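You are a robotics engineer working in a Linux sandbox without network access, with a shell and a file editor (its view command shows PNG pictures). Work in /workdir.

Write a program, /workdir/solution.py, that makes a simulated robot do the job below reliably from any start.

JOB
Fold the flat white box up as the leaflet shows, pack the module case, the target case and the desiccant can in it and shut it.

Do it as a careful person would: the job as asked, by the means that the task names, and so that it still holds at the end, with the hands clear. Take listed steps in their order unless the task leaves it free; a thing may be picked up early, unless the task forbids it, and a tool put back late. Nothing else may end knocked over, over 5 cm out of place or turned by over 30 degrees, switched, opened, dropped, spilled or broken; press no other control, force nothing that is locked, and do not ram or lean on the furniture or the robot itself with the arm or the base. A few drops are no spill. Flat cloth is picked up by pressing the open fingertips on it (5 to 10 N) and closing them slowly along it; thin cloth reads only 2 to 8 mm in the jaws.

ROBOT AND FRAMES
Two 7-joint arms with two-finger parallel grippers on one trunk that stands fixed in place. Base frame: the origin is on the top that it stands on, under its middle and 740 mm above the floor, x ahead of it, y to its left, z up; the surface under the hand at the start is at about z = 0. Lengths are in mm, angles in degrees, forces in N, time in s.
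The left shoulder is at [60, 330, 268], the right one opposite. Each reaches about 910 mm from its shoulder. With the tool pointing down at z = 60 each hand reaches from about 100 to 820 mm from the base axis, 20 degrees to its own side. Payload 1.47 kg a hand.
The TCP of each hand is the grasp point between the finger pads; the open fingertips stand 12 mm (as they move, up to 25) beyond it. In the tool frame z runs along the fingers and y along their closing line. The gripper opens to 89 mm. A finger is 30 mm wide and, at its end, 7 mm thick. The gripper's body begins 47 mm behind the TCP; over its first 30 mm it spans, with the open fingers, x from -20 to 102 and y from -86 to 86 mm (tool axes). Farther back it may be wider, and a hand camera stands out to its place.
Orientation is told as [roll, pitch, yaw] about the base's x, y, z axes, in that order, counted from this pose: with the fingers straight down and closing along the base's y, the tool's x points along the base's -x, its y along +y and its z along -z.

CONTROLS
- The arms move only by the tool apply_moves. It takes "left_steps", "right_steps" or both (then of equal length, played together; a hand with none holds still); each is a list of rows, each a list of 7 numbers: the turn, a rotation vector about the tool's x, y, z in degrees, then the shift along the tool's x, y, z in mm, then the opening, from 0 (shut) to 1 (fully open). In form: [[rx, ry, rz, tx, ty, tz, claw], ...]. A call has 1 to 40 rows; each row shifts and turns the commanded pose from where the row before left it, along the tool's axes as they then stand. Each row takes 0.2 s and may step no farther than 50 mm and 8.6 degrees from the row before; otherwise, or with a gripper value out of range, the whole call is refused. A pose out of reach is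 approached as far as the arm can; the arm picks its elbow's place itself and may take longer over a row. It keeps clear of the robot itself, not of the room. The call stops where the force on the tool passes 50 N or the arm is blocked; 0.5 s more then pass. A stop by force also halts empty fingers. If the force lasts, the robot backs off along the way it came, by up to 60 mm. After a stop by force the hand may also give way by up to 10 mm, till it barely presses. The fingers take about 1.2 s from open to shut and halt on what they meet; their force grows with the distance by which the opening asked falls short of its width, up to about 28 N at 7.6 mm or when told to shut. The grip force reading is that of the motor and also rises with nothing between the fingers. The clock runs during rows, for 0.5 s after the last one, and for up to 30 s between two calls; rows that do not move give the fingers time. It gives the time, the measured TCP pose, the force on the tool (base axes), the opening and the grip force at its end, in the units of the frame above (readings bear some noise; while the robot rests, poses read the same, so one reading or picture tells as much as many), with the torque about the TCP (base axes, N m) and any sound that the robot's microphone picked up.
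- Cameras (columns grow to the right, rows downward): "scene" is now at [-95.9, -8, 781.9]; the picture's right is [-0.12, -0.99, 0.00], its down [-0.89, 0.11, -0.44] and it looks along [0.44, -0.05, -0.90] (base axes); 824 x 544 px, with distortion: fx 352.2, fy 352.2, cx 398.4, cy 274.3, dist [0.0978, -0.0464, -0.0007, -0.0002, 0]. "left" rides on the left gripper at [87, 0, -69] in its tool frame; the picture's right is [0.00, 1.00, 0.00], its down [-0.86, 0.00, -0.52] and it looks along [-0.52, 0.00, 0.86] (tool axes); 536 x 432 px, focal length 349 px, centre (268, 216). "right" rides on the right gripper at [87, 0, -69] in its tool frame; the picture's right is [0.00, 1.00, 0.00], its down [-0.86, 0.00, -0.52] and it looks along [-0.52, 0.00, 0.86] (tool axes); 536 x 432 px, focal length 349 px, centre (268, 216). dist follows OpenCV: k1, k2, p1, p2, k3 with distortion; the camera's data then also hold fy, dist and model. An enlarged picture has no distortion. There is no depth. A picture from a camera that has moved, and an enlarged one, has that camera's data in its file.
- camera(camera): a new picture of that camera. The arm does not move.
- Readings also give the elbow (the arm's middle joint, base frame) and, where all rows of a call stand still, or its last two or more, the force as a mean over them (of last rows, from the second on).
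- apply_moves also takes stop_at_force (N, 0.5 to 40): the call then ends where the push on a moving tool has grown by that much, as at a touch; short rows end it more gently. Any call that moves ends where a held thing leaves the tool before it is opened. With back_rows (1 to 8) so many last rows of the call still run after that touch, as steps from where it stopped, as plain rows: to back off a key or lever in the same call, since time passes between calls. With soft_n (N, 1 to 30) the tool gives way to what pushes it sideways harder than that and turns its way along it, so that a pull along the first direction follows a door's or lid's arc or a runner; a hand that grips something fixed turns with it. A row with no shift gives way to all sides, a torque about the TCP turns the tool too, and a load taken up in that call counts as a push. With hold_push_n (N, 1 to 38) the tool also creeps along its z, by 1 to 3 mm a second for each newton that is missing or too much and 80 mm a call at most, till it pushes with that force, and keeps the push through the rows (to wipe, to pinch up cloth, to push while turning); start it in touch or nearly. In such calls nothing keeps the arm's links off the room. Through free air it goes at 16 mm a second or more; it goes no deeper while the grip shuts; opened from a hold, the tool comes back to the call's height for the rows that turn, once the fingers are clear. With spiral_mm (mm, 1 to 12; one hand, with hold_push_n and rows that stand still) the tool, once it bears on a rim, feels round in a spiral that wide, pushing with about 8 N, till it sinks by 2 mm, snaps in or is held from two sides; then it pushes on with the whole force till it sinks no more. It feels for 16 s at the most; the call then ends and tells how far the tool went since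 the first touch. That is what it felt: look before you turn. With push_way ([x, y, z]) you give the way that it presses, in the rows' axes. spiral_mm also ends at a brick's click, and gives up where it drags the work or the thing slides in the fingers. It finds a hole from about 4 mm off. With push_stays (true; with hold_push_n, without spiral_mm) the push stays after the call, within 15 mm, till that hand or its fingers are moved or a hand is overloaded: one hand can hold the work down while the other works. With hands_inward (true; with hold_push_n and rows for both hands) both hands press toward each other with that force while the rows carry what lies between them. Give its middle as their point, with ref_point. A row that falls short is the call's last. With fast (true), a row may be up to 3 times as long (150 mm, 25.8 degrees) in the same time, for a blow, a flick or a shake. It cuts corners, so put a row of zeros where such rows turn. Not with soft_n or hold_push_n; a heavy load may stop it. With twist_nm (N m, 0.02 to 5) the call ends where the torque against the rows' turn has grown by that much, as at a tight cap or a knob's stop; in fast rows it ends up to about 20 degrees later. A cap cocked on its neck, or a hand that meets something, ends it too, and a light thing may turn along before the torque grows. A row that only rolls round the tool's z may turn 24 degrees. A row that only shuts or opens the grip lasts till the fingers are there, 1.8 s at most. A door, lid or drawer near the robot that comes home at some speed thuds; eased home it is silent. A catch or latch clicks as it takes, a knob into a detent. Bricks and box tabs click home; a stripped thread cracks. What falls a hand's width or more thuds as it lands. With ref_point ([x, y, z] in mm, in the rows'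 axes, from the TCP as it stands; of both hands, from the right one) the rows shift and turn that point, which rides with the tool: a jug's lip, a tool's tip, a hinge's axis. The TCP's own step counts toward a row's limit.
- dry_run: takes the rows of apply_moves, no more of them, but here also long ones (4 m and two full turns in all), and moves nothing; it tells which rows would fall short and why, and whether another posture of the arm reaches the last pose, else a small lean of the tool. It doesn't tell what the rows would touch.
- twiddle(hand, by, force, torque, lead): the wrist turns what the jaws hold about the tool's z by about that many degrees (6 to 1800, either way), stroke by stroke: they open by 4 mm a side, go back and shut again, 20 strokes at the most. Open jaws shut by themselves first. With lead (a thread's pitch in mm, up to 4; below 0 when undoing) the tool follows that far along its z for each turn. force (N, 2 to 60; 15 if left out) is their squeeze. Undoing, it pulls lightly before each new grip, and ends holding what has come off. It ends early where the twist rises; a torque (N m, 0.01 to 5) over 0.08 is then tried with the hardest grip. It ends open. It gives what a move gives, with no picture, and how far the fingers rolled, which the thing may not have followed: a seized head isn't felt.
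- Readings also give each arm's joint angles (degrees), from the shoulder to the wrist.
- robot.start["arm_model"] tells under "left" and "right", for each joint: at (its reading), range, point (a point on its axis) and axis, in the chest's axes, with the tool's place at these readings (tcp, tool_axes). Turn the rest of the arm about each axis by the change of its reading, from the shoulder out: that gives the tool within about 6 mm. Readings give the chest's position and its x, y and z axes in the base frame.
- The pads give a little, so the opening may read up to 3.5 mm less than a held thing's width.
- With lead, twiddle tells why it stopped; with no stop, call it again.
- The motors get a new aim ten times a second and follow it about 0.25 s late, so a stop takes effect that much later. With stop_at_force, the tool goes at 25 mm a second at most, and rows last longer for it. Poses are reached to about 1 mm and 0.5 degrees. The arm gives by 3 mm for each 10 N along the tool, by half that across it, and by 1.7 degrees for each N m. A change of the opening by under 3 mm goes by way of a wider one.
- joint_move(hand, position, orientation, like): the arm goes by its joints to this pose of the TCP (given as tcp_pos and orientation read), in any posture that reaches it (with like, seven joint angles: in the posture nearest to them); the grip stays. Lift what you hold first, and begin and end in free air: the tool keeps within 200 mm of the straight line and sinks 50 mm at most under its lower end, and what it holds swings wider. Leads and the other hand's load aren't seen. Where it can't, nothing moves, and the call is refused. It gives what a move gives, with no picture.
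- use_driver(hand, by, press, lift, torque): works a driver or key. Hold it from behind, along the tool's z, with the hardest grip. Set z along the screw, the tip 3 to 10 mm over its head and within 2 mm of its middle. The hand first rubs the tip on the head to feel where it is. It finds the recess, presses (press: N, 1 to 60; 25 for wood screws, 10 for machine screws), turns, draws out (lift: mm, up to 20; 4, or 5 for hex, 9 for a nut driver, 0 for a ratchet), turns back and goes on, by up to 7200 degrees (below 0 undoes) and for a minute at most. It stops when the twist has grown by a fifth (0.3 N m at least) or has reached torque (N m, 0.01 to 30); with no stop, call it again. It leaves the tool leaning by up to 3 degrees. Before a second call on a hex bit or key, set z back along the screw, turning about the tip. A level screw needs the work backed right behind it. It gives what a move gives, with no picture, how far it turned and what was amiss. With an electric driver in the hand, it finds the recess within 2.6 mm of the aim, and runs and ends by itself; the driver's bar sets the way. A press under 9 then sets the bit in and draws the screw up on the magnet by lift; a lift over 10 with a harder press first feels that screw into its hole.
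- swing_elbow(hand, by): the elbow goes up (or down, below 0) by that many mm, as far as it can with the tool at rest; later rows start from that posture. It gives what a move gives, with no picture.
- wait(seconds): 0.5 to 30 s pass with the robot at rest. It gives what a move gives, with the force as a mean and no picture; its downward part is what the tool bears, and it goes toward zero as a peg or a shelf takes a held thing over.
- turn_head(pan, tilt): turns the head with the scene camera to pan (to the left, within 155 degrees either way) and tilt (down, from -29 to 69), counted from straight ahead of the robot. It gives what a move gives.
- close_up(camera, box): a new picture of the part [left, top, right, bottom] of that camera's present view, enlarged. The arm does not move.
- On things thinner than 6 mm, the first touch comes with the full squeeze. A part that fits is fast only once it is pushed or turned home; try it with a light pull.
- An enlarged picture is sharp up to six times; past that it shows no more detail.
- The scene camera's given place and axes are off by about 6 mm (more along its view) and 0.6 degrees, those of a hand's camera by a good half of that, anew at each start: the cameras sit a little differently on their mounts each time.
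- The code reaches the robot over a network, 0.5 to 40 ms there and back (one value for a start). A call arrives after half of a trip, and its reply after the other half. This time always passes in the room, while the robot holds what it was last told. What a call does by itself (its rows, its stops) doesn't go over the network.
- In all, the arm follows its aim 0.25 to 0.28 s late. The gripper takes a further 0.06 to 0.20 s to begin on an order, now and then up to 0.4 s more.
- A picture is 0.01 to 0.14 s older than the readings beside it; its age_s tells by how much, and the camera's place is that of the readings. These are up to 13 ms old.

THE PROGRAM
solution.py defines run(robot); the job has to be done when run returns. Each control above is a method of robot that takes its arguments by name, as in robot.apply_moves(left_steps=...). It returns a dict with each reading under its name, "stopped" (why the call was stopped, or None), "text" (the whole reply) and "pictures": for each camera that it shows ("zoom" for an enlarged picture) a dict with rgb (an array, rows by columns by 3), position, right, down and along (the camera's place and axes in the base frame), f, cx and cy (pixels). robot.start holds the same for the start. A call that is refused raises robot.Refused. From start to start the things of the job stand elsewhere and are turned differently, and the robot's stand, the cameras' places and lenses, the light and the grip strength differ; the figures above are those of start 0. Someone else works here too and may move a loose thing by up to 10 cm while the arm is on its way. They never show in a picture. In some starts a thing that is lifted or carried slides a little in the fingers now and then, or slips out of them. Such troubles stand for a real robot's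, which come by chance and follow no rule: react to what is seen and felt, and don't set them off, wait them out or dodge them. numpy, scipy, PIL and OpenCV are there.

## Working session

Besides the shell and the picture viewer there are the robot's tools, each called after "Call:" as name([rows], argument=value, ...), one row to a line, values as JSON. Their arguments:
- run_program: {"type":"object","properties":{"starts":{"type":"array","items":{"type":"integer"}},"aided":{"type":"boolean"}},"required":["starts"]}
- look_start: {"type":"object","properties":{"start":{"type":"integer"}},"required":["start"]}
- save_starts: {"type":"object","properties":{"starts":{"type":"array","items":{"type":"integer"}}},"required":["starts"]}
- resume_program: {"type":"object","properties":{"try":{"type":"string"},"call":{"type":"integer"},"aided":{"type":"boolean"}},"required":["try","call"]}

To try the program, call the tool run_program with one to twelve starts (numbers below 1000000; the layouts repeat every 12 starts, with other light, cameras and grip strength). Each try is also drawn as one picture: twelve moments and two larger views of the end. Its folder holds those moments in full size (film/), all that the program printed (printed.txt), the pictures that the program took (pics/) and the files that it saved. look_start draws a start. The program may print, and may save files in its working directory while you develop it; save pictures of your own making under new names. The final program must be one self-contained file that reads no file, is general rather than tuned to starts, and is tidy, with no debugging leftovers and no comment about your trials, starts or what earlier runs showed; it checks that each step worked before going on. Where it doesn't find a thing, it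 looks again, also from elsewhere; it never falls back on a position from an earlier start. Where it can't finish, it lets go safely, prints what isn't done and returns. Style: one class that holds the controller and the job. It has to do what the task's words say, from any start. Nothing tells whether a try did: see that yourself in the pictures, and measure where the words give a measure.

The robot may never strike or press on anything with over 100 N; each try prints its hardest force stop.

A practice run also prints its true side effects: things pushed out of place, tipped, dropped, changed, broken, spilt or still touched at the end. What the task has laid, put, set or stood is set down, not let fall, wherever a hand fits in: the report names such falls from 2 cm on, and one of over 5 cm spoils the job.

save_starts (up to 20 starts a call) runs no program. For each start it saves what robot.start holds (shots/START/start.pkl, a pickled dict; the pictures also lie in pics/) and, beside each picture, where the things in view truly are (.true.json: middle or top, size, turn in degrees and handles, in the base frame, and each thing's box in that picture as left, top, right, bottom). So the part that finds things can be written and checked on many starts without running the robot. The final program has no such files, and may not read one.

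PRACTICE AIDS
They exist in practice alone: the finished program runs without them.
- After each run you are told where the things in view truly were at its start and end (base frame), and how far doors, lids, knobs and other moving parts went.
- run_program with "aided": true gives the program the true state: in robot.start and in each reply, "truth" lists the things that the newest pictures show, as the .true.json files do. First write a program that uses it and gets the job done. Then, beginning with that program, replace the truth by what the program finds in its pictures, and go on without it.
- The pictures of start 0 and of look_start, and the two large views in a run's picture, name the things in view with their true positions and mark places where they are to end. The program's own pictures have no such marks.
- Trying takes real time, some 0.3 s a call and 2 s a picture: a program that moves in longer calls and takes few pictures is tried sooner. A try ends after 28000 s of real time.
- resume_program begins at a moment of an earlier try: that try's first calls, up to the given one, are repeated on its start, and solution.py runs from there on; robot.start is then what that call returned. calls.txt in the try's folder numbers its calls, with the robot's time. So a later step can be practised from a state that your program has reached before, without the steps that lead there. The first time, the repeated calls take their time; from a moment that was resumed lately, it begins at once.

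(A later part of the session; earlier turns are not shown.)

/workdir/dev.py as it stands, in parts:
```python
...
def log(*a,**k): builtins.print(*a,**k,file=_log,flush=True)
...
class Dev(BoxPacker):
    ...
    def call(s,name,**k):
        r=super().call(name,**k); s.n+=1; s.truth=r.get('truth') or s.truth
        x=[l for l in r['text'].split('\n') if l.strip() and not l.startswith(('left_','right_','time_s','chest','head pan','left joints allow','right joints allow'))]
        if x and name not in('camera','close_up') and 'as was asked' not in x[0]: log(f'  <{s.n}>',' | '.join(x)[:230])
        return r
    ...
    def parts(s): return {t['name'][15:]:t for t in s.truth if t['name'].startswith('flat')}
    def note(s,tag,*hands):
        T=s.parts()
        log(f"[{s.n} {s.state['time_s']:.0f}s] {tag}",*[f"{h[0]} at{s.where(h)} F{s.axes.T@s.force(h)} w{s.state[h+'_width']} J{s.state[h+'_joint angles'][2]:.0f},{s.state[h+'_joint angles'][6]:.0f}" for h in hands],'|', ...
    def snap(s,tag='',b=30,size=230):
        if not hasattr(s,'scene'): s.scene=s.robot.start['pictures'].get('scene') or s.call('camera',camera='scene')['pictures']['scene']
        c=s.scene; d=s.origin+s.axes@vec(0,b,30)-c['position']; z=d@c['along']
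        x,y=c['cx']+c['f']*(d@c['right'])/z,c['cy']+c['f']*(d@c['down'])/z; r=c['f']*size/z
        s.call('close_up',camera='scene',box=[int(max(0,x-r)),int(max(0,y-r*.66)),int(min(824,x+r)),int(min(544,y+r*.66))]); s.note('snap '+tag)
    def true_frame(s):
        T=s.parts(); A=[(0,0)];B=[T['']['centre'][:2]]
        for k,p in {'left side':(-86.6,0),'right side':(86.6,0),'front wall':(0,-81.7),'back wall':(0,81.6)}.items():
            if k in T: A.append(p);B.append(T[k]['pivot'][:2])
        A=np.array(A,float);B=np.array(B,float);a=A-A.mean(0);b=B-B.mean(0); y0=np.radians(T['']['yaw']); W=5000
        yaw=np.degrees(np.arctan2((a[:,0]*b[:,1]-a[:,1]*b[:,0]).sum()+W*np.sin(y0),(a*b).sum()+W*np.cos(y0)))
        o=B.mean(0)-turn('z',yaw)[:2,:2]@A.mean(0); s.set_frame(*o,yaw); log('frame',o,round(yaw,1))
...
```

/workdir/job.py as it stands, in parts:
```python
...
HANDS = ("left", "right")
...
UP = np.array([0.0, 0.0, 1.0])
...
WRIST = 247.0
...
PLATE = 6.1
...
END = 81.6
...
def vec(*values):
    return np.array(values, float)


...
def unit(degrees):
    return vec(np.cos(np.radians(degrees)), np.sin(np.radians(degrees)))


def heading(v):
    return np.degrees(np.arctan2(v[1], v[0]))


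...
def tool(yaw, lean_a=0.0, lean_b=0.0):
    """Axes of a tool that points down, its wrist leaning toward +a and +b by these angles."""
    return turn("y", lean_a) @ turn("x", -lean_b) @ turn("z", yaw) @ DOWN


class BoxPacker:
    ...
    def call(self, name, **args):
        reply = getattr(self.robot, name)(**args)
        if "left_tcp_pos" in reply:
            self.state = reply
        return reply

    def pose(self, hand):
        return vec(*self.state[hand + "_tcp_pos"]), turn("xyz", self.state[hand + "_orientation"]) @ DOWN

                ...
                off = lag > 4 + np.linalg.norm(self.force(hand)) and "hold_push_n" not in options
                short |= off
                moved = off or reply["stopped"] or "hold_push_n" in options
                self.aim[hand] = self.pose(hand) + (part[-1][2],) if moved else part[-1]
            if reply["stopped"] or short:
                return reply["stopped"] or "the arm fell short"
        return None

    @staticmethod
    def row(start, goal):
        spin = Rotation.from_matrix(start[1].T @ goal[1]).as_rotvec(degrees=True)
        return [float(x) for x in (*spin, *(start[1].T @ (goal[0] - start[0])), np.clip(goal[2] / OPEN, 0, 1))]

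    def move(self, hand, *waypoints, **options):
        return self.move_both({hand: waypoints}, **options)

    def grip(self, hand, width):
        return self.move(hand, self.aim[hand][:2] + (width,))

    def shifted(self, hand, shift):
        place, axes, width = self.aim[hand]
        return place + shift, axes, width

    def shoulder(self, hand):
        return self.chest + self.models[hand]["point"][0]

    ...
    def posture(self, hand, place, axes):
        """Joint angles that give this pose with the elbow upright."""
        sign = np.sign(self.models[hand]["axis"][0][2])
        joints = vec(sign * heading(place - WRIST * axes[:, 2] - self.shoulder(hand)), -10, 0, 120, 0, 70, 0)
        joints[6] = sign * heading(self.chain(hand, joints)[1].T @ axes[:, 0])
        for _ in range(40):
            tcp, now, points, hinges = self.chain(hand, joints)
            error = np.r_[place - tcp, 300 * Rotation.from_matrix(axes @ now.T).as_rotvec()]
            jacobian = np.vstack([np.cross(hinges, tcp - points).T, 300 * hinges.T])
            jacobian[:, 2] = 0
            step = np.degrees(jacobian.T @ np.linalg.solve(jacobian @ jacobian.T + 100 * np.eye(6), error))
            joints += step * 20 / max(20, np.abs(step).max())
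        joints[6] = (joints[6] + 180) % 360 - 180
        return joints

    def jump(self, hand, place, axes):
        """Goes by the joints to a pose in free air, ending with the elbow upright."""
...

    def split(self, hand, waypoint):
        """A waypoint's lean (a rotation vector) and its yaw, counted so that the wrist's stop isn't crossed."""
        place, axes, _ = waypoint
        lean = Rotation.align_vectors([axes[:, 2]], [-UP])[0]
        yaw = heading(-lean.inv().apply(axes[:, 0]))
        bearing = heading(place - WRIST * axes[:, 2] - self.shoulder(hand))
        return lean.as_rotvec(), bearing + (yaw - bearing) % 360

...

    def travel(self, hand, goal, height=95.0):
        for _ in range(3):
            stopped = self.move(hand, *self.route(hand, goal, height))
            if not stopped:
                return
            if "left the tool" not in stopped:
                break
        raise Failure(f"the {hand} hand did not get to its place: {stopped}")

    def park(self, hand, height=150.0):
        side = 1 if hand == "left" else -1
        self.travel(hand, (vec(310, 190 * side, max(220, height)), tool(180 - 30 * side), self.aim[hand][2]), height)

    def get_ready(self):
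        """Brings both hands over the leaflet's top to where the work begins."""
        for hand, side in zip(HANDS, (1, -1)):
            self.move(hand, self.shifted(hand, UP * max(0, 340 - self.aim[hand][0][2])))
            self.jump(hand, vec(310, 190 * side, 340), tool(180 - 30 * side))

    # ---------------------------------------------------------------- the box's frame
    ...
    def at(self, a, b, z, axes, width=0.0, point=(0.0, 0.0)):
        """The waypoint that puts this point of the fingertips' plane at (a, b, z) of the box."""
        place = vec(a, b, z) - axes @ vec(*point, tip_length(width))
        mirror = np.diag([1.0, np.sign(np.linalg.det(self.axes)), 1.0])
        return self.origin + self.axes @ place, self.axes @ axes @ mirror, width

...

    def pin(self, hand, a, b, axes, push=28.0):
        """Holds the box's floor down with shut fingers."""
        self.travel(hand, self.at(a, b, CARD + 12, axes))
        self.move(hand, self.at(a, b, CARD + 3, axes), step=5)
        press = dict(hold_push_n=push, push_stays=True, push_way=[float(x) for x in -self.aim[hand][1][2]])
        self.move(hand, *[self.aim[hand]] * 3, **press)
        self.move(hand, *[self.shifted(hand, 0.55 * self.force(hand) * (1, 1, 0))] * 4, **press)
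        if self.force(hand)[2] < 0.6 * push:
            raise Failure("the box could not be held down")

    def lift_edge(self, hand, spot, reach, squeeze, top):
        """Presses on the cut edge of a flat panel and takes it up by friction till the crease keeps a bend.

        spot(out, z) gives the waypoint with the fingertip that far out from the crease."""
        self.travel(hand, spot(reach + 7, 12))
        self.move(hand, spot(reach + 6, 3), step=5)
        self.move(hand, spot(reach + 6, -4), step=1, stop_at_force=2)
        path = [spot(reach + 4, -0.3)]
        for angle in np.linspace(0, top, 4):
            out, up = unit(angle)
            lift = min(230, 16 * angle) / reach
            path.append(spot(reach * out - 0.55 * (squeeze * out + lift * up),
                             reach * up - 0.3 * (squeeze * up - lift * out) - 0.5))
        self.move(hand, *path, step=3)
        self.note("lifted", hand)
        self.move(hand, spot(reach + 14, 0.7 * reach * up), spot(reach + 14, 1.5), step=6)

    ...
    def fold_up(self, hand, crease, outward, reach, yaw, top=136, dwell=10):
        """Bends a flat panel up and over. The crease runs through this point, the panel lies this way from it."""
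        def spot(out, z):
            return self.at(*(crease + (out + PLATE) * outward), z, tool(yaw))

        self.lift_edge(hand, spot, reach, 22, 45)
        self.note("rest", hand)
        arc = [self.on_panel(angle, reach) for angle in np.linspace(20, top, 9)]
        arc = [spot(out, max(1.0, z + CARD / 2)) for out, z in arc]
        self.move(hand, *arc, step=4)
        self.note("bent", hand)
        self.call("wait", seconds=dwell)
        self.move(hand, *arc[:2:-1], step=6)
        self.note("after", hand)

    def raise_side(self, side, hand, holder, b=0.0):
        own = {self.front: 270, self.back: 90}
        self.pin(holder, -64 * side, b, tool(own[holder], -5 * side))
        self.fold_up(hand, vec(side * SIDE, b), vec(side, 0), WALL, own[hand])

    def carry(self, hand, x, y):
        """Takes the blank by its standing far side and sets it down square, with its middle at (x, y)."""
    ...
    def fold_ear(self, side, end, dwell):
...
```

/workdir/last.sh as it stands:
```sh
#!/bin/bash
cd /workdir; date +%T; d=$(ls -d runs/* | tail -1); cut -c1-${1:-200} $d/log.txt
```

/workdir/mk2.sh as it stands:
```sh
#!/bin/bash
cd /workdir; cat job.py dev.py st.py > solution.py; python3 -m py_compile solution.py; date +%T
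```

Call:
resume_program(try="014_start5", call=5, aided=true)

```text
start 5: the program ran to its end; ended at 45 s after 22 calls; force stops 0; side effects: none; picture: runs/015_start5/film.png
truly, at the start (base frame, mm): flat white box middle [151.0, 62.0, 2.0], turned 4.0 degrees; module case middle [413.0, -608.0, 10.0], turned -53.0 degrees; flat white box inside top [151.0, 63.0, 3.0], turned 4.0 degrees; target case middle [367.0, -454.0, 11.0], turned -54.0 degrees; desiccant can middle [248.0, -412.0, 16.0], turned 45.0 degrees; leaflet middle [507.0, 48.0, 133.0], turned -96.0 degrees; flat white box right front ear middle [264.0, -33.0, 2.0], turned to 0.0 degrees (shut 90.0, open 0.0); flat white box right side middle [257.0, 69.0, 2.0], turned to 0.0 degrees (shut 90.0, open 0.0); flat white box inner wall middle [162.0, -85.0, 2.0], turned to 0.0 degrees (shut 90.0, open 0.0); flat white box wall top middle [160.0, -62.0, 2.0], turned to 0.0 degrees (shut 90.0, open 0.0); flat white box front wall middle [158.0, -39.0, 2.0], turned to -0.0 degrees (shut 90.0, open 0.0); hex key middle [499.0, -352.0, 1.0], turned -78.0 degrees; flat white box right back ear middle [249.0, 170.0, 2.0], turned to 0.0 degrees (shut 90.0, open 0.0); test socket middle [182.0, -979.0, 6.0], turned -84.0 degrees; test socket middle [100.0, -979.0, 6.0], turned -95.0 degrees; hex key middle [259.0, -412.0, 2.0], turned -104.0 degrees
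truly, at the end (base frame, mm): flat white box middle [151.0, 62.0, 2.0], turned 4.0 degrees; module case middle [413.0, -608.0, 10.0], turned -53.0 degrees; flat white box inside top [151.0, 63.0, 3.0], turned 4.0 degrees; target case middle [367.0, -454.0, 11.0], turned -54.0 degrees; desiccant can middle [248.0, -412.0, 16.0], turned 45.0 degrees; flat white box right front ear middle [264.0, -33.0, 2.0], turned to 0.0 degrees (shut 90.0, open 0.0); flat white box right side middle [257.0, 69.0, 2.0], turned to 0.0 degrees (shut 90.0, open 0.0); leaflet middle [507.0, 48.0, 133.0], turned -96.0 degrees; flat white box front wall middle [158.0, -39.0, 2.0], turned to -0.0 degrees (shut 90.0, open 0.0); flat white box wall top middle [160.0, -62.0, 2.0], turned to 0.0 degrees (shut 90.0, open 0.0); flat white box right back ear middle [249.0, 170.0, 2.0], turned to 0.0 degrees (shut 90.0, open 0.0); flat white box inner wall middle [162.0, -85.0, 2.0], turned to 0.0 degrees (shut 90.0, open 0.0); flat white box right lid wing middle [233.0, 268.0, 2.0], turned to 0.0 degrees (shut 90.0, open 0.0); flat white box back wall middle [144.0, 163.0, 2.0], turned to -0.0 degrees (shut 90.0, open 0.0); flat white box lid middle [137.0, 258.0, 2.0], turned to 0.0 degrees (shut 90.0, open 0.0); flat white box left front ear middle [53.0, -48.0, 2.0], turned to 0.0 degrees (shut 90.0, open 0.0)
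truly, parts that move: flat white box right front ear turns from 90 (shut) to 0 (open) degrees: 0 at the start, 0 to 0 on the way, 0 at the end; flat white box right side turns from 90 (shut) to 0 (open) degrees: 0 at the start, 0 to 0 on the way, 0 at the end; flat white box inner wall turns from 90 (shut) to 0 (open) degrees: 0 at the start, 0 to 0 on the way, 0 at the end; flat white box wall top turns from 90 (shut) to 0 (open) degrees: 0 at the start, 0 to 0 on the way, 0 at the end; flat white box front wall turns from 90 (shut) to 0 (open) degrees: -0 at the start, -0 to -0 on the way, -0 at the end; flat white box right back ear turns from 90 (shut) to 0 (open) degrees: 0 at the start, 0 to 0 on the way, 0 at the end; flat white box right lid wing turns from 90 (shut) to 0 (open) degrees: 0 at the start, 0 to 0 on the way, 0 at the end; flat white box back wall turns from 90 (shut) to 0 (open) degrees: -0 at the start, -0 to -0 on the way, -0 at the end
```

```bash
cd /workdir; ./last.sh
```

```text
13:36:36
frame [151.   61.6] 4.2
stop [213.9 133.6 236.3] [-2.2, 0.8, 125.8] [42.1, -48.2, 9.4, 153.9, 5.1, 72.9, -7.2] [-80.4, 448.1, 503.3]
  <6> stops so far: 1
j [310.2 190.3 199.6] [0.0, -0.3, 150.1] [27.5, -35.5, 1.5, 153.2, 1.0, 62.7, -1.6] [-53.9, 389.5, 537.6]
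  <7> stops so far: 1
m [279.9 171.  199.6] [-0.3, 0.4, 150.1] [30.1, -40.1, 5.4, 155.9, 3.6, 63.8, 2.9] [-71.4, 397.2, 528.0]
  <8> stops so far: 1
m [250.3 150.4 201.4] [-0.2, 0.4, 150.1] [33.1, -43.2, 9.4, 157.0, 6.7, 65.6, 7.4] [-79.7, 412.3, 518.4]
  <9> stops so far: 1
m [249.4 149.4 101.6] [-0.2, 0.3, 150.1] [34.7, -31.2, 10.6, 167.8, 7.7, 43.0, 8.3] [-33.3, 382.1, 546.9]
  <10> stops so far: 1
m [198.6  99.3 101.1] [0.0, 0.4, 149.8] [42.5, -30.0, 19.2, 166.5, 13.7, 42.6, 18.9] [-28.2, 385.4, 544.5]
  <11> stops so far: 1
m [149.4  49.5  99.8] [0.0, 0.4, 149.8] [47.1, -24.6, 27.9, 161.8, 16.8, 41.1, 29.9] [-11.0, 369.2, 551.9]
  <12> stops so far: 1
m [250.1   0.4 100.7] [0.1, 0.2, 149.8] [35.6, -5.3, 24.6, 145.8, 3.5, 38.9, 27.2] [64.0, 301.0, 567.8]
  <13> stops so far: 1
m [330.4   0.  101. ] [0.1, 0.2, 149.8] [30.6, 3.3, 20.1, 136.4, -1.7, 40.2, 21.7] [106.9, 282.9, 560.3]
  <14> stops so far: 1
m [246.7 148.3  99.8] [0.2, 0.5, 149.8] [32.5, -31.8, 13.8, 168.4, 10.7, 42.6, 6.2] [-39.9, 379.2, 541.1]
  <15> stops so far: 1
y [249.7  49.1 100.9] [-0.1, 0.0, 119.9] [39.1, -13.2, 17.5, 153.6, 6.1, 39.2, -8.7] [35.1, 326.9, 564.6]
  <16> stops so far: 1
y [249.   49.6 100.8] [-0.2, 0.2, 89.8] [42.8, -13.3, 13.7, 154.0, 4.8, 38.8, -37.8] [36.3, 332.4, 563.9]
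  <17> stops so far: 1
y [249.8  49.   99.9] [-0.1, 0.1, 130.0] [37.4, -13.1, 19.3, 153.7, 6.6, 38.8, 1.1] [33.1, 326.8, 566.1]
  <18> stops so far: 1
y [249.1  49.1 100.4] [-0.1, 0.1, -179.9] [30.8, -13.9, 26.3, 153.6, 9.5, 39.3, 49.1] [28.8, 325.0, 565.1]
  <19> stops so far: 1
y [249.3  49.  100.1] [0.4, 0.1, -140.1] [25.1, -14.9, 32.2, 153.8, 12.3, 39.1, 86.8] [20.6, 318.9, 565.1]
  <20> left hand out of reach, approached as far as the arm can: row 1 | stops so far: 1
sw [249.3  49.1 100. ] [0.4, 0.1, -140.3] [25.2, -14.8, 32.1, 153.8, 12.3, 39.0, 86.6] [20.6, 318.9, 565.1]
  <21> stops so far: 1
w [249.3  49.  100. ] [0.4, 0.1, -140.3] [25.2, -14.8, 32.1, 153.8, 12.3, 39.0, 86.6] [20.6, 318.9, 565.1]
  <22> stops so far: 1
m [309.5 188.3 201.1] [0.1, 0.4, 149.7] [31.3, -36.2, -1.6, 153.5, -1.0, 62.4, 0.1] [-52.4, 401.6, 537.0]
r [ 310.6 -189.9  340.3] [0.0, 0.2, -149.9] [29.8, -37.6, -0.4, 131.4, -0.3, 85.9, -0.6] [-60.5, -396.4, 532.7]
  <23> stops so far: 1
m [ 309.8 -189.4  198.9] [0.1, 0.0, -149.9] [29.2, -35.8, 0.2, 153.5, 0.0, 62.3, -0.7] [-50.4, -392.9, 537.3]
  <24> stops so far: 1
m [ 249.  -149.7  199.6] [0.2, 0.2, -149.9] [34.8, -42.8, 8.1, 157.2, 5.8, 65.3, 8.3] [-75.9, -413.4, 517.4]
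  <25> stops so far: 1
m [ 250.1 -151.6   99.1] [0.2, 0.0, -149.9] [34.7, -30.8, 10.1, 168.0, 7.4, 42.6, 7.9] [-33.0, -385.5, 547.8]
  <26> stops so far: 1
m [150.  -50.  100.2] [0.2, 0.2, -149.9] [47.2, -24.4, 27.6, 161.6, 16.3, 41.5, 30.1] [-9.6, -368.7, 553.5]
  <27> stops so far: 1
m [330.8   0.8  99.4] [0.1, 0.0, -149.9] [31.3, 3.8, 19.5, 136.1, -2.1, 40.4, 22.2] [109.6, -278.8, 554.8]
```

```bash
cd /workdir
python3 - <<'E'
s=open('job.py').read()
a=s.index('    def split('); b=s.index('    def travel(')
s=s[:a]+'''    def polar(self, hand, waypoint, height):
        """A waypoint, no lower than this, as reach, bearing, height, yaw, lean and opening.

        The yaw is counted so that the wrist's stop is never crossed."""
        place, axes, width = waypoint
        lean = Rotation.align_vectors([axes[:, 2]], [-UP])[0]
        offset = (place - self.shoulder(hand))[:2]
        stop = heading(offset - WRIST * axes[:2, 2])
        yaw = stop + (heading(-lean.inv().apply(axes[:, 0])) - stop) % 360
        return vec(np.linalg.norm(offset), heading(offset), max(place[2], height), yaw, *lean.as_rotvec(degrees=True), width)

    def route(self, hand, goal, height):
        """Waypoints that lead up to this height of the TCP, round the shoulder, and down to the goal."""
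        start, end = self.polar(hand, self.aim[hand], height), self.polar(hand, goal, height)
        count = int(np.linalg.norm((end - start)[:7] / (36, 2000 / max(start[0], end[0]), 36, 7.5, 7.5, 7.5, 7.5))) + 2
        return [(vec(*(self.shoulder(hand)[:2] + p[0] * unit(p[1])), p[2]),
                 Rotation.from_rotvec(p[4:7], degrees=True).as_matrix() @ tool(p[3]), p[7])
                for p in np.linspace(start, end, count)] + [goal]

'''+s[b:]
s=s.replace("self.move(hand, *self.route(hand, goal, height))","self.move(hand, *self.route(hand, goal, height), step=37)")
s=s.replace("(vec(310, 190 * side, max(220, height)), tool(180 - 30 * side), self.aim[hand][2])","(vec(325, 220 * side, max(180, height)), tool(180 - 30 * side), self.aim[hand][2])")
s=s.replace('''            self.jump(hand, vec(310, 190 * side, 340), tool(180 - 30 * side))
''','''            self.jump(hand, vec(350, 220 * side, 340), tool(180 - 30 * side))
            self.park(hand)
''')
s=s.replace("self.shoulder(hand)), -10, 0, 120, 0, 70, 0)","self.shoulder(hand)) - 10, -10, 10, 120, 0, 70, 0)")
open('job.py','w').write(s)
d=open('dev.py').read()
d=d.replace("'right joints allow'))]","'right joints allow','stops so far'))]\n        if 'left_elbow' in r and r['left_elbow'][1]>415: log(f'  <{s.n}> ELBOW',r['left_elbow'])")
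open('dev.py','w').write(d)
E
cat > st.py <<'E'
def stage(robot):
    c=Dev(robot); c.true_frame()
    c.get_ready(); c.note('ready',*HANDS)
    c.raise_side(1,'right','left'); c.note('x',*HANDS)
    c.park('left')
    c.carry('right',250,10)
    c.park('right'); c.snap(); c.true_frame()
    c.raise_side(-1,'left','right'); c.note('x',*HANDS)
    c.park('left'); c.park('right'); c.note('x',*HANDS); c.snap(); c.true_frame()
    c.pin('left',0,45,tool(180,0,15))
    c.fold_ear(1,-1,5); c.fold_ear(-1,-1,10)
    c.park('right'); c.park('left'); c.snap(); c.true_frame()
    c.pin('right',0,-30,tool(180,0,-15))
    c.fold_ear(1,1,5); c.fold_ear(-1,1,5)
    c.park('left'); c.park('right'); c.note('x',*HANDS); c.snap(); c.true_frame()
E
./mk2.sh
```

```text
13:36:55
```

Call:
run_program(starts=[5], aided=true)

```text
start 5: the program ran to its end; ended at 54 s after 19 calls; force stops 0; side effects: none; picture: runs/016_start5/film.png
truly, at the start (base frame, mm): flat white box middle [151.0, 62.0, 2.0], turned 4.0 degrees; module case middle [413.0, -608.0, 10.0], turned -53.0 degrees; flat white box inside top [151.0, 63.0, 3.0], turned 4.0 degrees; target case middle [367.0, -454.0, 11.0], turned -54.0 degrees; desiccant can middle [248.0, -412.0, 16.0], turned 45.0 degrees; leaflet middle [507.0, 48.0, 133.0], turned -96.0 degrees; flat white box right front ear middle [264.0, -33.0, 2.0], turned to 0.0 degrees (shut 90.0, open 0.0); flat white box right side middle [257.0, 69.0, 2.0], turned to 0.0 degrees (shut 90.0, open 0.0); flat white box inner wall middle [162.0, -85.0, 2.0], turned to 0.0 degrees (shut 90.0, open 0.0); flat white box wall top middle [160.0, -62.0, 2.0], turned to 0.0 degrees (shut 90.0, open 0.0); flat white box front wall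 middle [158.0, -39.0, 2.0], turned to -0.0 degrees (shut 90.0, open 0.0); hex key middle [499.0, -352.0, 1.0], turned -78.0 degrees; flat white box right back ear middle [249.0, 170.0, 2.0], turned to 0.0 degrees (shut 90.0, open 0.0); test socket middle [182.0, -979.0, 6.0], turned -84.0 degrees; test socket middle [100.0, -979.0, 6.0], turned -95.0 degrees; hex key middle [259.0, -412.0, 2.0], turned -104.0 degrees
truly, at the end (base frame, mm): flat white box middle [151.0, 61.0, 2.0], turned 4.0 degrees; module case middle [413.0, -608.0, 10.0], turned -53.0 degrees; flat white box inside top [151.0, 63.0, 3.0], turned 4.0 degrees; target case middle [367.0, -454.0, 11.0], turned -54.0 degrees; desiccant can middle [248.0, -412.0, 16.0], turned 45.0 degrees; flat white box right side middle [241.0, 68.0, 21.0], turned to 79.4 degrees (shut 90.0, open 0.0); flat white box right back ear middle [233.0, 168.0, 21.0], turned to -0.2 degrees (shut 90.0, open 0.0); flat white box right front ear middle [248.0, -34.0, 21.0], turned to -0.1 degrees (shut 90.0, open 0.0); flat white box front wall middle [158.0, -40.0, 2.0], turned to 0.0 degrees (shut 90.0, open 0.0); flat white box back wall middle [143.0, 162.0, 2.0], turned to 0.1 degrees (shut 90.0, open 0.0); flat white box wall top middle [160.0, -62.0, 2.0], turned to -0.0 degrees (shut 90.0, open 0.0); flat white box inner wall middle [161.0, -85.0, 2.0], turned to -0.0 degrees (shut 90.0, open 0.0); flat white box left side middle [45.0, 54.0, 2.0], turned to 0.2 degrees (shut 90.0, open 0.0); flat white box right lid wing middle [232.0, 268.0, 2.0], turned to -0.0 degrees (shut 90.0, open 0.0); flat white box left back ear middle [38.0, 154.0, 2.0], turned to 0.5 degrees (shut 90.0, open 0.0); flat white box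 lid middle [136.0, 258.0, 2.0], turned to -0.1 degrees (shut 90.0, open 0.0)
truly, parts that move: flat white box right front ear turns from 90 (shut) to 0 (open) degrees: 0 at the start, -0.1 to 0 on the way, -0.1 at the end; flat white box right side turns from 90 (shut) to 0 (open) degrees: 0 at the start, 0 to 134.1 on the way, 79.4 at the end; flat white box inner wall turns from 90 (shut) to 0 (open) degrees: 0 at the start, 0 to 0 on the way, -0 at the end; flat white box wall top turns from 90 (shut) to 0 (open) degrees: 0 at the start, 0 to 0 on the way, -0 at the end; flat white box front wall turns from 90 (shut) to 0 (open) degrees: -0 at the start, -0 to -0 on the way, 0 at the end; flat white box right back ear turns from 90 (shut) to 0 (open) degrees: 0 at the start, -0.2 to 0 on the way, -0.2 at the end; flat white box right lid wing turns from 90 (shut) to 0 (open) degrees: 0 at the start, 0 to 0 on the way, -0 at the end; flat white box back wall turns from 90 (shut) to 0 (open) degrees: -0 at the start, -0 to 0.2 on the way, 0.1 at the end
```

```bash
cd /workdir; ./last.sh
```

```text
13:38:45
frame [150.9  61.7] 4.2
[6 13s] ready l at[184.9 144.5 168.7] F[ 0.5  0.5 -0.1] w88.8 J13,-15 r at[ 152.1 -295.2  166.4] F[-0.5 -0.2  0.3] w88.9 J13,-15 |  [151, 62, 2] 4.0 0
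[14 30s] lifted r at[118.1  -0.7  27.6] F[13.1 -2.9  6.5] w0.2 J30,-20 | RS=46 [151, 62, 1] 4.0 0
[15 33s] rest r at[145.2   1.2   0.7] F[ 0.  -0.8  0.3] w0.2 J27,-21 | RS=20 [151, 62, 2] 4.0 0
[16 38s] bent r at[77.   0.3 19.4] F[4.  1.6 2.9] w0.2 J32,-16 | RS=133 [151, 62, 1] 4.0 0
[18 52s] after r at[115.   -0.5  22.9] F[ 0.   0.2 -1. ] w0.2 J31,-21 | RS=79 [151, 61, 2] 4.0 0
[18 52s] x l at[-65.3  -0.4   2.4] F[-0.6 -0.4 28.7] w0.0 J53,-9 r at[115.   -0.5  22.9] F[ 0.   0.2 -1. ] w0.2 J31,-21 | RS=79 [151, 61, 2] 4.0 0
  <19> left hand out of reach, approached as far as the arm can: row 8 (row 8: the arm would meet the other arm; short by 9.0 mm and 2.0 degrees)
  <19> SHORT [('left', array([-151.9, -135.8,  -30.4]), [40.7, -40.4, 27.7, 162.1, 17.7, 54.9, -16.4])]
FAIL the left hand did not get to its place: the arm fell short
```

```bash
cd /workdir; cat > st.py <<'E'
def stage(robot):
    c=Dev(robot,18); c.park('right'); c.park('left'); c.origin=vec(200,30,0); c.snap(); c.true_frame()
    c.carry('right',250,10)
    c.park('right'); c.snap(); c.true_frame()
    c.raise_side(-1,'left','right'); c.note('x',*HANDS)
    c.park('right'); c.park('left'); c.note('x',*HANDS); c.snap(); c.true_frame()
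    c.pin('left',0,45,tool(180,0,15))
    c.fold_ear(1,-1,5); c.fold_ear(-1,-1,10)
    c.park('right'); c.park('left'); c.snap(); c.true_frame()
    c.pin('right',0,-30,tool(180,0,-15))
    c.fold_ear(1,1,5); c.fold_ear(-1,1,5)
    c.park('left'); c.park('right'); c.note('x',*HANDS); c.snap(); c.true_frame()
E
./mk2.sh
```

```text
13:38:52
```

Call:
resume_program(try="016_start5", call=18, aided=true)

```text
start 5: the program ran to its end; ended at 60 s after 2 calls; force stops 0; side effects: none; picture: runs/017_start5/film.png
truly, at the start (base frame, mm): flat white box middle [151.0, 62.0, 2.0], turned 4.0 degrees; module case middle [413.0, -608.0, 10.0], turned -53.0 degrees; flat white box inside top [151.0, 63.0, 3.0], turned 4.0 degrees; target case middle [367.0, -454.0, 11.0], turned -54.0 degrees; desiccant can middle [248.0, -412.0, 16.0], turned 45.0 degrees; leaflet middle [507.0, 48.0, 133.0], turned -96.0 degrees; flat white box right front ear middle [264.0, -33.0, 2.0], turned to 0.0 degrees (shut 90.0, open 0.0); flat white box right side middle [257.0, 69.0, 2.0], turned to 0.0 degrees (shut 90.0, open 0.0); flat white box inner wall middle [162.0, -85.0, 2.0], turned to 0.0 degrees (shut 90.0, open 0.0); flat white box wall top middle [160.0, -62.0, 2.0], turned to 0.0 degrees (shut 90.0, open 0.0); flat white box front wall middle [158.0, -39.0, 2.0], turned to -0.0 degrees (shut 90.0, open 0.0); hex key middle [499.0, -352.0, 1.0], turned -78.0 degrees; flat white box right back ear middle [249.0, 170.0, 2.0], turned to 0.0 degrees (shut 90.0, open 0.0); test socket middle [182.0, -979.0, 6.0], turned -84.0 degrees; test socket middle [100.0, -979.0, 6.0], turned -95.0 degrees; hex key middle [259.0, -412.0, 2.0], turned -104.0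 degrees
truly, at the end (base frame, mm): flat white box middle [151.0, 61.0, 2.0], turned 4.0 degrees; module case middle [413.0, -608.0, 10.0], turned -53.0 degrees; flat white box inside top [151.0, 63.0, 3.0], turned 4.0 degrees; target case middle [367.0, -454.0, 11.0], turned -54.0 degrees; desiccant can middle [248.0, -412.0, 16.0], turned 45.0 degrees; flat white box right back ear middle [233.0, 168.0, 21.0], turned to -0.2 degrees (shut 90.0, open 0.0); flat white box right lid wing middle [232.0, 268.0, 2.0], turned to -0.0 degrees (shut 90.0, open 0.0); flat white box right side middle [241.0, 68.0, 21.0], turned to 79.4 degrees (shut 90.0, open 0.0); flat white box right front ear middle [248.0, -34.0, 21.0], turned to -0.1 degrees (shut 90.0, open 0.0); flat white box lid middle [136.0, 258.0, 2.0], turned to -0.1 degrees (shut 90.0, open 0.0); flat white box back wall middle [143.0, 162.0, 2.0], turned to 0.1 degrees (shut 90.0, open 0.0); leaflet middle [507.0, 48.0, 133.0], turned -96.0 degrees; flat white box inner wall middle [161.0, -85.0, 2.0], turned to -0.0 degrees (shut 90.0, open 0.0); hex key middle [259.0, -412.0, 2.0], turned -104.0 degrees; hex key middle [499.0, -352.0, 1.0], turned -78.0 degrees; flat white box lid flap middle [130.0, 350.0, 2.0], turned to -0.0 degrees (shut 90.0, open 0.0)
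truly, parts that move: flat white box right front ear turns from 90 (shut) to 0 (open) degrees: 0 at the start, -0.1 to 0 on the way, -0.1 at the end; flat white box right side turns from 90 (shut) to 0 (open) degrees: 0 at the start, 0 to 134.1 on the way, 79.4 at the end; flat white box inner wall turns from 90 (shut) to 0 (open) degrees: 0 at the start, 0 to 0 on the way, -0 at the end; flat white box wall top turns from 90 (shut) to 0 (open) degrees: 0 at the start, 0 to 0 on the way, -0 at the end; flat white box front wall turns from 90 (shut) to 0 (open) degrees: -0 at the start, -0 to -0 on the way, 0 at the end; flat white box right back ear turns from 90 (shut) to 0 (open) degrees: 0 at the start, -0.2 to 0 on the way, -0.2 at the end; flat white box right lid wing turns from 90 (shut) to 0 (open) degrees: 0 at the start, 0 to 0 on the way, -0 at the end; flat white box back wall turns from 90 (shut) to 0 (open) degrees: -0 at the start, -0 to 0.2 on the way, 0.1 at the end
```

```bash
cd /workdir; ./last.sh
```

```text
13:40:52
  <20> SHORT [('left', array([ 1.5,  6.9, -8.3]), [11.8, -33.9, 9.4, 156.5, 5.6, 57.5, -13.5])]
FAIL the left hand did not get to its place: the arm fell short
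```

```bash
cd /workdir; python3 - <<'E'
s=open('job.py').read()
s=s.replace('''    def lift_edge(''','''    def unpin(self, hand):
        self.move(hand, self.shifted(hand, 30 * UP), step=15)
        self.aim[hand] = self.pose(hand) + self.aim[hand][2:]

    def lift_edge(''',1)
open('job.py','w').write(s)
E
cat > st.py <<'E'
def stage(robot):
    c=Dev(robot,20); c.origin=vec(200,30,0); c.snap(); c.true_frame()
    c.carry('right',250,10)
    c.park('right'); c.snap(); c.true_frame()
    c.raise_side(-1,'left','right'); c.note('x',*HANDS)
    c.unpin('right'); c.park('right'); c.park('left'); c.note('x',*HANDS); c.snap(); c.true_frame()
    c.pin('left',0,45,tool(180,0,15))
    c.fold_ear(1,-1,5); c.fold_ear(-1,-1,10)
    c.unpin('left'); c.park('right'); c.park('left'); c.snap(); c.true_frame()
    c.pin('right',0,-30,tool(180,0,-15))
    c.fold_ear(1,1,5); c.fold_ear(-1,1,5)
    c.unpin('right'); c.park('left'); c.park('right'); c.note('x',*HANDS); c.snap(); c.true_frame()
E
./mk2.sh
```

```text
13:41:04
```

Call:
resume_program(try="017_start5", call=20, aided=true)

```text
start 5: the program ran to its end; ended at 87 s after 16 calls; force stops 0; side effects: sample box is still touched; picture: runs/018_start5/film.png
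truly, at the start (base frame, mm): flat white box middle [151.0, 62.0, 2.0], turned 4.0 degrees; module case middle [413.0, -608.0, 10.0], turned -53.0 degrees; flat white box inside top [151.0, 63.0, 3.0], turned 4.0 degrees; target case middle [367.0, -454.0, 11.0], turned -54.0 degrees; desiccant can middle [248.0, -412.0, 16.0], turned 45.0 degrees; leaflet middle [507.0, 48.0, 133.0], turned -96.0 degrees; flat white box right front ear middle [264.0, -33.0, 2.0], turned to 0.0 degrees (shut 90.0, open 0.0); flat white box right side middle [257.0, 69.0, 2.0], turned to 0.0 degrees (shut 90.0, open 0.0); flat white box inner wall middle [162.0, -85.0, 2.0], turned to 0.0 degrees (shut 90.0, open 0.0); flat white box wall top middle [160.0, -62.0, 2.0], turned to 0.0 degrees (shut 90.0, open 0.0); flat white box front wall middle [158.0, -39.0, 2.0], turned to -0.0 degrees (shut 90.0, open 0.0); hex key middle [499.0, -352.0, 1.0], turned -78.0 degrees; flat white box right back ear middle [249.0, 170.0, 2.0], turned to 0.0 degrees (shut 90.0, open 0.0); test socket middle [182.0, -979.0, 6.0], turned -84.0 degrees; test socket middle [100.0, -979.0, 6.0], turned -95.0 degrees; hex key middle [259.0, -412.0, 2.0], turned -104.0 degrees
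truly, at the end (base frame, mm): flat white box middle [250.0, 9.0, 2.0], turned 0.0 degrees; module case middle [413.0, -608.0, 10.0], turned -53.0 degrees; flat white box inside top [250.0, 11.0, 3.0], turned 0.0 degrees; target case middle [367.0, -454.0, 11.0], turned -54.0 degrees; flat white box right side middle [340.0, 9.0, 21.0], turned to 79.4 degrees (shut 90.0, open 0.0); flat white box right back ear middle [340.0, 110.0, 20.0], turned to -0.2 degrees (shut 90.0, open 0.0); flat white box right front ear middle [340.0, -93.0, 21.0], turned to -0.1 degrees (shut 90.0, open 0.0); flat white box front wall middle [250.0, -92.0, 2.0], turned to 0.6 degrees (shut 90.0, open 0.0); flat white box back wall middle [250.0, 110.0, 2.0], turned to 0.2 degrees (shut 90.0, open 0.0); flat white box wall top middle [250.0, -115.0, 2.0], turned to 0.0 degrees (shut 90.0, open 0.0); flat white box inner wall middle [250.0, -138.0, 2.0], turned to -0.0 degrees (shut 90.0, open 0.0); flat white box lid middle [249.0, 206.0, 2.0], turned to -0.1 degrees (shut 90.0, open 0.0); flat white box left side middle [144.0, 9.0, 2.0], turned to 0.2 degrees (shut 90.0, open 0.0); flat white box right lid wing middle [346.0, 209.0, 2.0], turned to -0.0 degrees (shut 90.0, open 0.0); leaflet middle [507.0, 48.0, 133.0], turned -96.0 degrees; flat white box left back ear middle [144.0, 109.0, 2.0], turned to 0.5 degrees (shut 90.0, open 0.0)
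truly, parts that move: flat white box right front ear turns from 90 (shut) to 0 (open) degrees: 0 at the start, -0.1 to 0 on the way, -0.1 at the end; flat white box right side turns from 90 (shut) to 0 (open) degrees: 0 at the start, 0 to 81.9 on the way, 79.4 at the end; flat white box inner wall turns from 90 (shut) to 0 (open) degrees: 0 at the start, 0 to 0 on the way, -0 at the end; flat white box wall top turns from 90 (shut) to 0 (open) degrees: 0 at the start, 0 to 0 on the way, 0 at the end; flat white box front wall turns from 90 (shut) to 0 (open) degrees: -0 at the start, -0 to 0.6 on the way, 0.6 at the end; flat white box right back ear turns from 90 (shut) to 0 (open) degrees: 0 at the start, -0.2 to 0 on the way, -0.2 at the end; flat white box left side turns from 90 (shut) to 0 (open) degrees: 0.2 at the start, 0.2 to 0.2 on the way, 0.2 at the end; flat white box left back ear turns from 90 (shut) to 0 (open) degrees: 0.5 at the start, 0.5 to 0.5 on the way, 0.5 at the end
```

```bash
cd /workdir; ./last.sh
```

```text
13:42:35
[22 60s] snap  | RS=79 [151, 61, 2] 4.0 0
frame [150.9  61.4] 4.2
[25 66s] gripped r at[86.7 40.4 12.2] F[ 0.7 -0.3  0. ] w3.1 J31,-23 | RS=82 [150, 61, 2] 4.0 0
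[26 68s] up r at[88.3 39.3 37.1] F[ 0.2  0.4 -0.2] w3.1 J34,-28 | RS=77 [151, 62, 17] 4.0 6
[27 72s] down r at[87.6 39.3 12. ] F[-1.3 -1.2  3.9] w3.1 J28,-34 | RS=82 [250, 9, 2] 0.0 0
[31 78s] snap  |  [250, 9, 2] 0.0 0
frame [250.   9.] 0.0
  <36> left hand out of reach, approached as far as the arm can: row 6 (row 6: the arm would meet the other arm; short by 16.0 mm and 3.0 degrees)
  <36> SHORT [('left', array([173.7, 124.5, 108.2]), [24.1, -28.8, 17.5, 157.3, 10.4, 51.0, -17.1])]
FAIL the left hand did not get to its place: the arm fell short
```

```bash
cd /workdir; cat > st.py <<'E'
def stage(robot):
    c=Dev(robot,31-1); c.origin=vec(250,10,0); c.snap(); c.true_frame()
    c.travel('left',c.at(-140,0,30,tool(90)))
    c.raise_side(-1,'left','right'); c.note('x',*HANDS)
    c.unpin('right'); c.park('right'); c.park('left'); c.note('x',*HANDS); c.snap(); c.true_frame()
    c.pin('left',0,45,tool(180,0,15))
    c.fold_ear(1,-1,5); c.fold_ear(-1,-1,10)
    c.unpin('left'); c.park('right'); c.park('left'); c.snap(); c.true_frame()
    c.pin('right',0,-30,tool(180,0,-15))
    c.fold_ear(1,1,5); c.fold_ear(-1,1,5)
    c.unpin('right'); c.park('left'); c.park('right'); c.note('x',*HANDS); c.snap(); c.true_frame()
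E
./mk2.sh; tail -12 runs/018*/calls.txt
```

```text
13:42:50
25 66.0 s apply_moves
26 67.5 s apply_moves
27 71.9 s apply_moves
28 73.0 s apply_moves
29 74.0 s apply_moves
30 77.7 s apply_moves
31 77.8 s close_up
32 81.3 s apply_moves
33 82.3 s apply_moves
34 83.4 s apply_moves
35 84.8 s apply_moves
36 86.5 s apply_moves
```

Call:
resume_program(try="018_start5", call=30, aided=true)

```text
start 5: the program ran to its end; ended at 225 s after 51 calls; force stops 1, the hardest at 50 N; side effects: none; picture: runs/019_start5/film.png
truly, at the start (base frame, mm): flat white box middle [151.0, 62.0, 2.0], turned 4.0 degrees; module case middle [413.0, -608.0, 10.0], turned -53.0 degrees; flat white box inside top [151.0, 63.0, 3.0], turned 4.0 degrees; target case middle [367.0, -454.0, 11.0], turned -54.0 degrees; desiccant can middle [248.0, -412.0, 16.0], turned 45.0 degrees; leaflet middle [507.0, 48.0, 133.0], turned -96.0 degrees; flat white box right front ear middle [264.0, -33.0, 2.0], turned to 0.0 degrees (shut 90.0, open 0.0); flat white box right side middle [257.0, 69.0, 2.0], turned to 0.0 degrees (shut 90.0, open 0.0); flat white box inner wall middle [162.0, -85.0, 2.0], turned to 0.0 degrees (shut 90.0, open 0.0); flat white box wall top middle [160.0, -62.0, 2.0], turned to 0.0 degrees (shut 90.0, open 0.0); flat white box front wall middle [158.0, -39.0, 2.0], turned to -0.0 degrees (shut 90.0, open 0.0); hex key middle [499.0, -352.0, 1.0], turned -78.0 degrees; flat white box right back ear middle [249.0, 170.0, 2.0], turned to 0.0 degrees (shut 90.0, open 0.0); test socket middle [182.0, -979.0, 6.0], turned -84.0 degrees; test socket middle [100.0, -979.0, 6.0], turned -95.0 degrees; hex key middle [259.0, -412.0, 2.0], turned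 -104.0 degrees
truly, at the end (base frame, mm): flat white box middle [257.0, 9.0, 2.0], turned 0.0 degrees; module case middle [413.0, -608.0, 10.0], turned -53.0 degrees; flat white box inside top [257.0, 11.0, 3.0], turned 0.0 degrees; target case middle [367.0, -454.0, 11.0], turned -54.0 degrees; desiccant can middle [248.0, -412.0, 16.0], turned 45.0 degrees; flat white box right lid wing middle [353.0, 209.0, 2.0], turned to 0.2 degrees (shut 90.0, open 0.0); flat white box lid middle [257.0, 207.0, 2.0], turned to -0.4 degrees (shut 90.0, open 0.0); flat white box right back ear middle [326.0, 91.0, 25.0], turned to 79.6 degrees (shut 90.0, open 0.0); flat white box lid flap middle [257.0, 298.0, 2.0], turned to 0.0 degrees (shut 90.0, open 0.0); flat white box inner wall middle [257.0, -137.0, 3.0], turned to -0.0 degrees (shut 90.0, open 0.0); flat white box right front ear middle [324.0, -73.0, 26.0], turned to 80.8 degrees (shut 90.0, open 0.0); flat white box wall top middle [257.0, -115.0, 2.0], turned to 0.0 degrees (shut 90.0, open 0.0); flat white box back wall middle [257.0, 111.0, 2.0], turned to 0.3 degrees (shut 90.0, open 0.0); flat white box front wall middle [257.0, -92.0, 2.0], turned to 1.0 degrees (shut 90.0, open 0.0); flat white box left lid wing middle [160.0, 209.0, 2.0], turned to 0.0 degrees (shut 90.0, open 0.0); leaflet middle [507.0, 48.0, 133.0], turned -96.0 degrees
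truly, parts that move: flat white box right front ear turns from 90 (shut) to 0 (open) degrees: 0 at the start, -0.1 to 139.1 on the way, 80.8 at the end; flat white box right side turns from 90 (shut) to 0 (open) degrees: 0 at the start, 0 to 81.9 on the way, 77.2 at the end; flat white box inner wall turns from 90 (shut) to 0 (open) degrees: 0 at the start, 0 to 0 on the way, -0 at the end; flat white box wall top turns from 90 (shut) to 0 (open) degrees: 0 at the start, 0 to 0 on the way, 0 at the end; flat white box front wall turns from 90 (shut) to 0 (open) degrees: -0 at the start, -0 to 1.1 on the way, 1 at the end; flat white box right back ear turns from 90 (shut) to 0 (open) degrees: 0 at the start, -0.2 to 137.6 on the way, 79.6 at the end; flat white box left side turns from 90 (shut) to 0 (open) degrees: 0.2 at the start, 0 to 0.2 on the way, 0.2 at the end; flat white box left back ear turns from 90 (shut) to 0 (open) degrees: 0.5 at the start, 0.4 to 0.5 on the way, 0.5 at the end
```

```bash
cd /workdir; ./last.sh
```

```text
13:48:44
[32 78s] snap  |  [250, 9, 2] 0.0 0
frame [250.   9.] 0.0
  <41> stopped in row 10 (right hand): the force on the tool passed its limit at 50 N (the readings are from after the stop); the commanded pose is now the measured one
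[41 95s] lifted l at[-128.9    0.8    0.1] F[-1.4  2.3  8.7] w0.0 J40,-15 | RS=79 [257, 9, 2] 0.0 0
[42 97s] rest l at[-146.7   -0.3    0.4] F[0. 0. 0.] w0.0 J43,-8 | RS=79 [257, 9, 2] 0.0 0
[43 103s] bent l at[-75.6  -0.3  17.8] F[-0.8 -0.2  0.6] w0.0 J36,-21 | RS=79 [257, 9, 2] 0.0 0
[45 116s] after l at[-116.1   -0.6   21.9] F[0.2 0.5 0.1] w0.0 J40,-18 | RS=79 [257, 9, 2] 0.0 0
[45 116s] x l at[-116.1   -0.6   21.9] F[0.2 0.5 0.1] w0.0 J40,-18 r at[66.1  2.7  3.1] F[-1.5 -0.6  0.9] w0.0 J27,-33 | RS=79 [257, 9, 2] 0.0 0
[48 125s] x l at[ 75.  211.9 155.5] F[0.9 0.7 0. ] w0.0 J10,-13 r at[  74.3 -227.9  154.9] F[-0.7 -0.4  0.6] w0.0 J16,-17 |  [257, 9, 2] 0.0 0
[49 125s] snap  |  [257, 9, 2] 0.0 0
frame [257.    9.4] 0.0
[55 140s] ear r at[ 56.  -63.2   7.3] F[ 0.2 -0.7  0.1] w0.0 J49,104 | RS=78 RF=139 [257, 9, 1] 0.0 0
[57 148s] ear rest r at[  76.  -111.5    7.9] F[-0.2 -0.2 -0.3] w0.0 J48,90 | RS=77 RF=81 [257, 9, 1] 0.0 0
[59 156s] ear r at[-56.7 -64.5   8. ] F[-0.5  0.1 -0.3] w0.0 J52,97 | RS=77 RF=81 [257, 9, 1] 0.0 0
[61 170s] ear rest r at[ -76.2 -109.6    7.9] F[-0.4 -0.3  0.3] w0.0 J45,87 | RS=77 RF=81 [257, 9, 1] 0.0 0
  <62> SHORT [('left', array([ -3.9,   1.8, -10.8]), [30.5, -7.7, 27.6, 164.0, 48.9, 14.8, 12.1])]
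[65 177s] snap  | RF=81 [257, 9, 2] 0.0 0
frame [257.   9.] 0.0
[71 192s] ear l at[57.1 65.   9. ] F[-0.4  0.5  1.1] w0.0 J36,94 | RS=78 RF=81 RB=138 [257, 9, 2] 0.0 0
[73 201s] ear rest l at[ 76.  112.8   8.2] F[ 1.   0.3 -0.1] w0.0 J33,82 | RS=77 RF=81 RB=80 [257, 9, 2] 0.0 0
[75 209s] ear l at[-56.3  66.7   9.2] F[ 0.  -0.4  0.4] w0.0 J41,93 | RS=77 RF=81 RB=80 [257, 9, 2] 0.0 0
[77 217s] ear rest l at[-75.2 110.    9. ] F[0.6 0.5 0.7] w0.0 J36,86 | RS=77 RF=81 [257, 9, 2] 0.0 0
  <78> SHORT [('right', array([ -4.3,  -4. , -11.9]), [45.5, -2.7, 14.8, 160.2, 43.1, 12.0, 18.7])]
[80 225s] x l at[ 67.4 212.2 154.7] F[ 0.7 -0.2 -0.1] w0.0 J-8,-4 r at[  67.8 -229.6  155.9] F[ 0.2 -0.2  0.4] w0.0 J-2,-6 | RF=81 RB=80 [257, 9, 2] 0.0 0
[81 225s] snap  | RF=81 RB=80 [257, 9, 2] 0.0 0
frame [257.    9.4] 0.0
```

```bash
cd /workdir
python3 - <<'E'
s=open('job.py').read()
a=s.index('    def lift_edge('); b=s.index('    @staticmethod\n    def on_panel')
s=s[:a]+'''    def lift_edge(self, hand, spot, reach, squeeze, top):
        """Presses on the cut edge of a flat panel and takes it up by friction till the crease keeps a bend.

        spot(out, z) gives the waypoint with the fingertip that far out from the crease."""
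        self.travel(hand, spot(reach + 7, 12))
        self.move(hand, spot(reach + 6, 3), step=5)
        self.move(hand, spot(reach + 6, -4), step=1, stop_at_force=2)
        self.note("table", hand)
        self.move(hand, spot(reach + 4, -0.3), spot(reach - 2, -0.3), step=3)
        self.note("edge", *HANDS)
        inward = self.aim[hand][1].T @ (spot(0, 0)[0] - spot(1, 0)[0])
        arc = [spot(reach * out - 2, reach * up - 0.3) for out, up in map(unit, np.linspace(0, top, 4))]
        self.move(hand, *arc[:1] * 4, *arc, step=3, hold_push_n=squeeze, push_way=inward.tolist())
        self.note("lifted", *HANDS)

'''+s[b:]
s=s.replace('''        self.lift_edge(hand, spot, reach, 22, 45)
''','''        self.lift_edge(hand, spot, reach, 17, 42)
        self.move(hand, spot(reach + 14, 0.5 * reach), step=6)
        self.aim[hand] = self.pose(hand) + self.aim[hand][2:]
        self.note("off", hand)
        self.move(hand, spot(reach + 14, 1.5), step=6)
''')
s=s.replace("push=28.0","push=24.0")
s+='''
    def fold_front(self):
        hand, axes, gap = self.front, tool(180), 34.0

        def spot(out, z):
            return self.at(0, -END - out - PLATE, z, axes, gap, (0, -gap / 2))

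        reach = 82.2
        self.lift_edge(hand, spot, reach, 8, 45)
        arc = [spot(reach * out - 2, (reach - 3) * up) for out, up in map(unit, np.linspace(50, 90, 5))]
        self.move(hand, *arc, step=5)
        self.note("up", hand)
        self.snap()
        for angle in (90, 70, 50, 30, 10, -10):
            b, z = vec(-END + 3, 41) + 29 * unit(angle)
            self.move(hand, self.at(0, b - PLATE * max(0, unit(angle)[1]), z, axes, gap, (0, -gap / 2)), step=5)
            self.note("roll", hand)
        self.snap()
        for z, width in ((26, 30), (18, 24), (12, 18), (10, 12), (10, 0)):
            self.move(hand, self.at(0, -END - 2 + max(width, 10) / 2, z, axes, width), step=4)
            self.note("in", hand)
        self.snap()
        self.grip(hand, 30)
        self.note("let go", hand)
'''
open('job.py','w').write(s)
E
cat > st.py <<'E'
def stage(robot):
    c=Dev(robot,30); c.origin=vec(250,10,0); c.snap(); c.true_frame()
    c.travel('left',c.at(-140,0,30,tool(90))); c.call('camera',camera='left')
    c.raise_side(-1,'left','right'); c.note('x',*HANDS)
    if c.parts()['left side']['now']<60: return
    c.unpin('right'); c.park('right'); c.park('left'); c.note('x',*HANDS); c.snap(); c.true_frame()
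    c.pin('right',0,-30,tool(180,0,-10))
    c.fold_ear(1,1,3); c.fold_ear(-1,1,5)
    c.unpin('right'); c.park('right'); c.park('left')
    c.pin('left',0,42,tool(180,0,12))
    c.fold_ear(1,-1,0); c.fold_ear(-1,-1,5)
    c.park('right'); c.snap(); c.true_frame()
    c.fold_front()
    c.park('right'); c.snap()
E
./mk2.sh
```

```text
13:49:29
```

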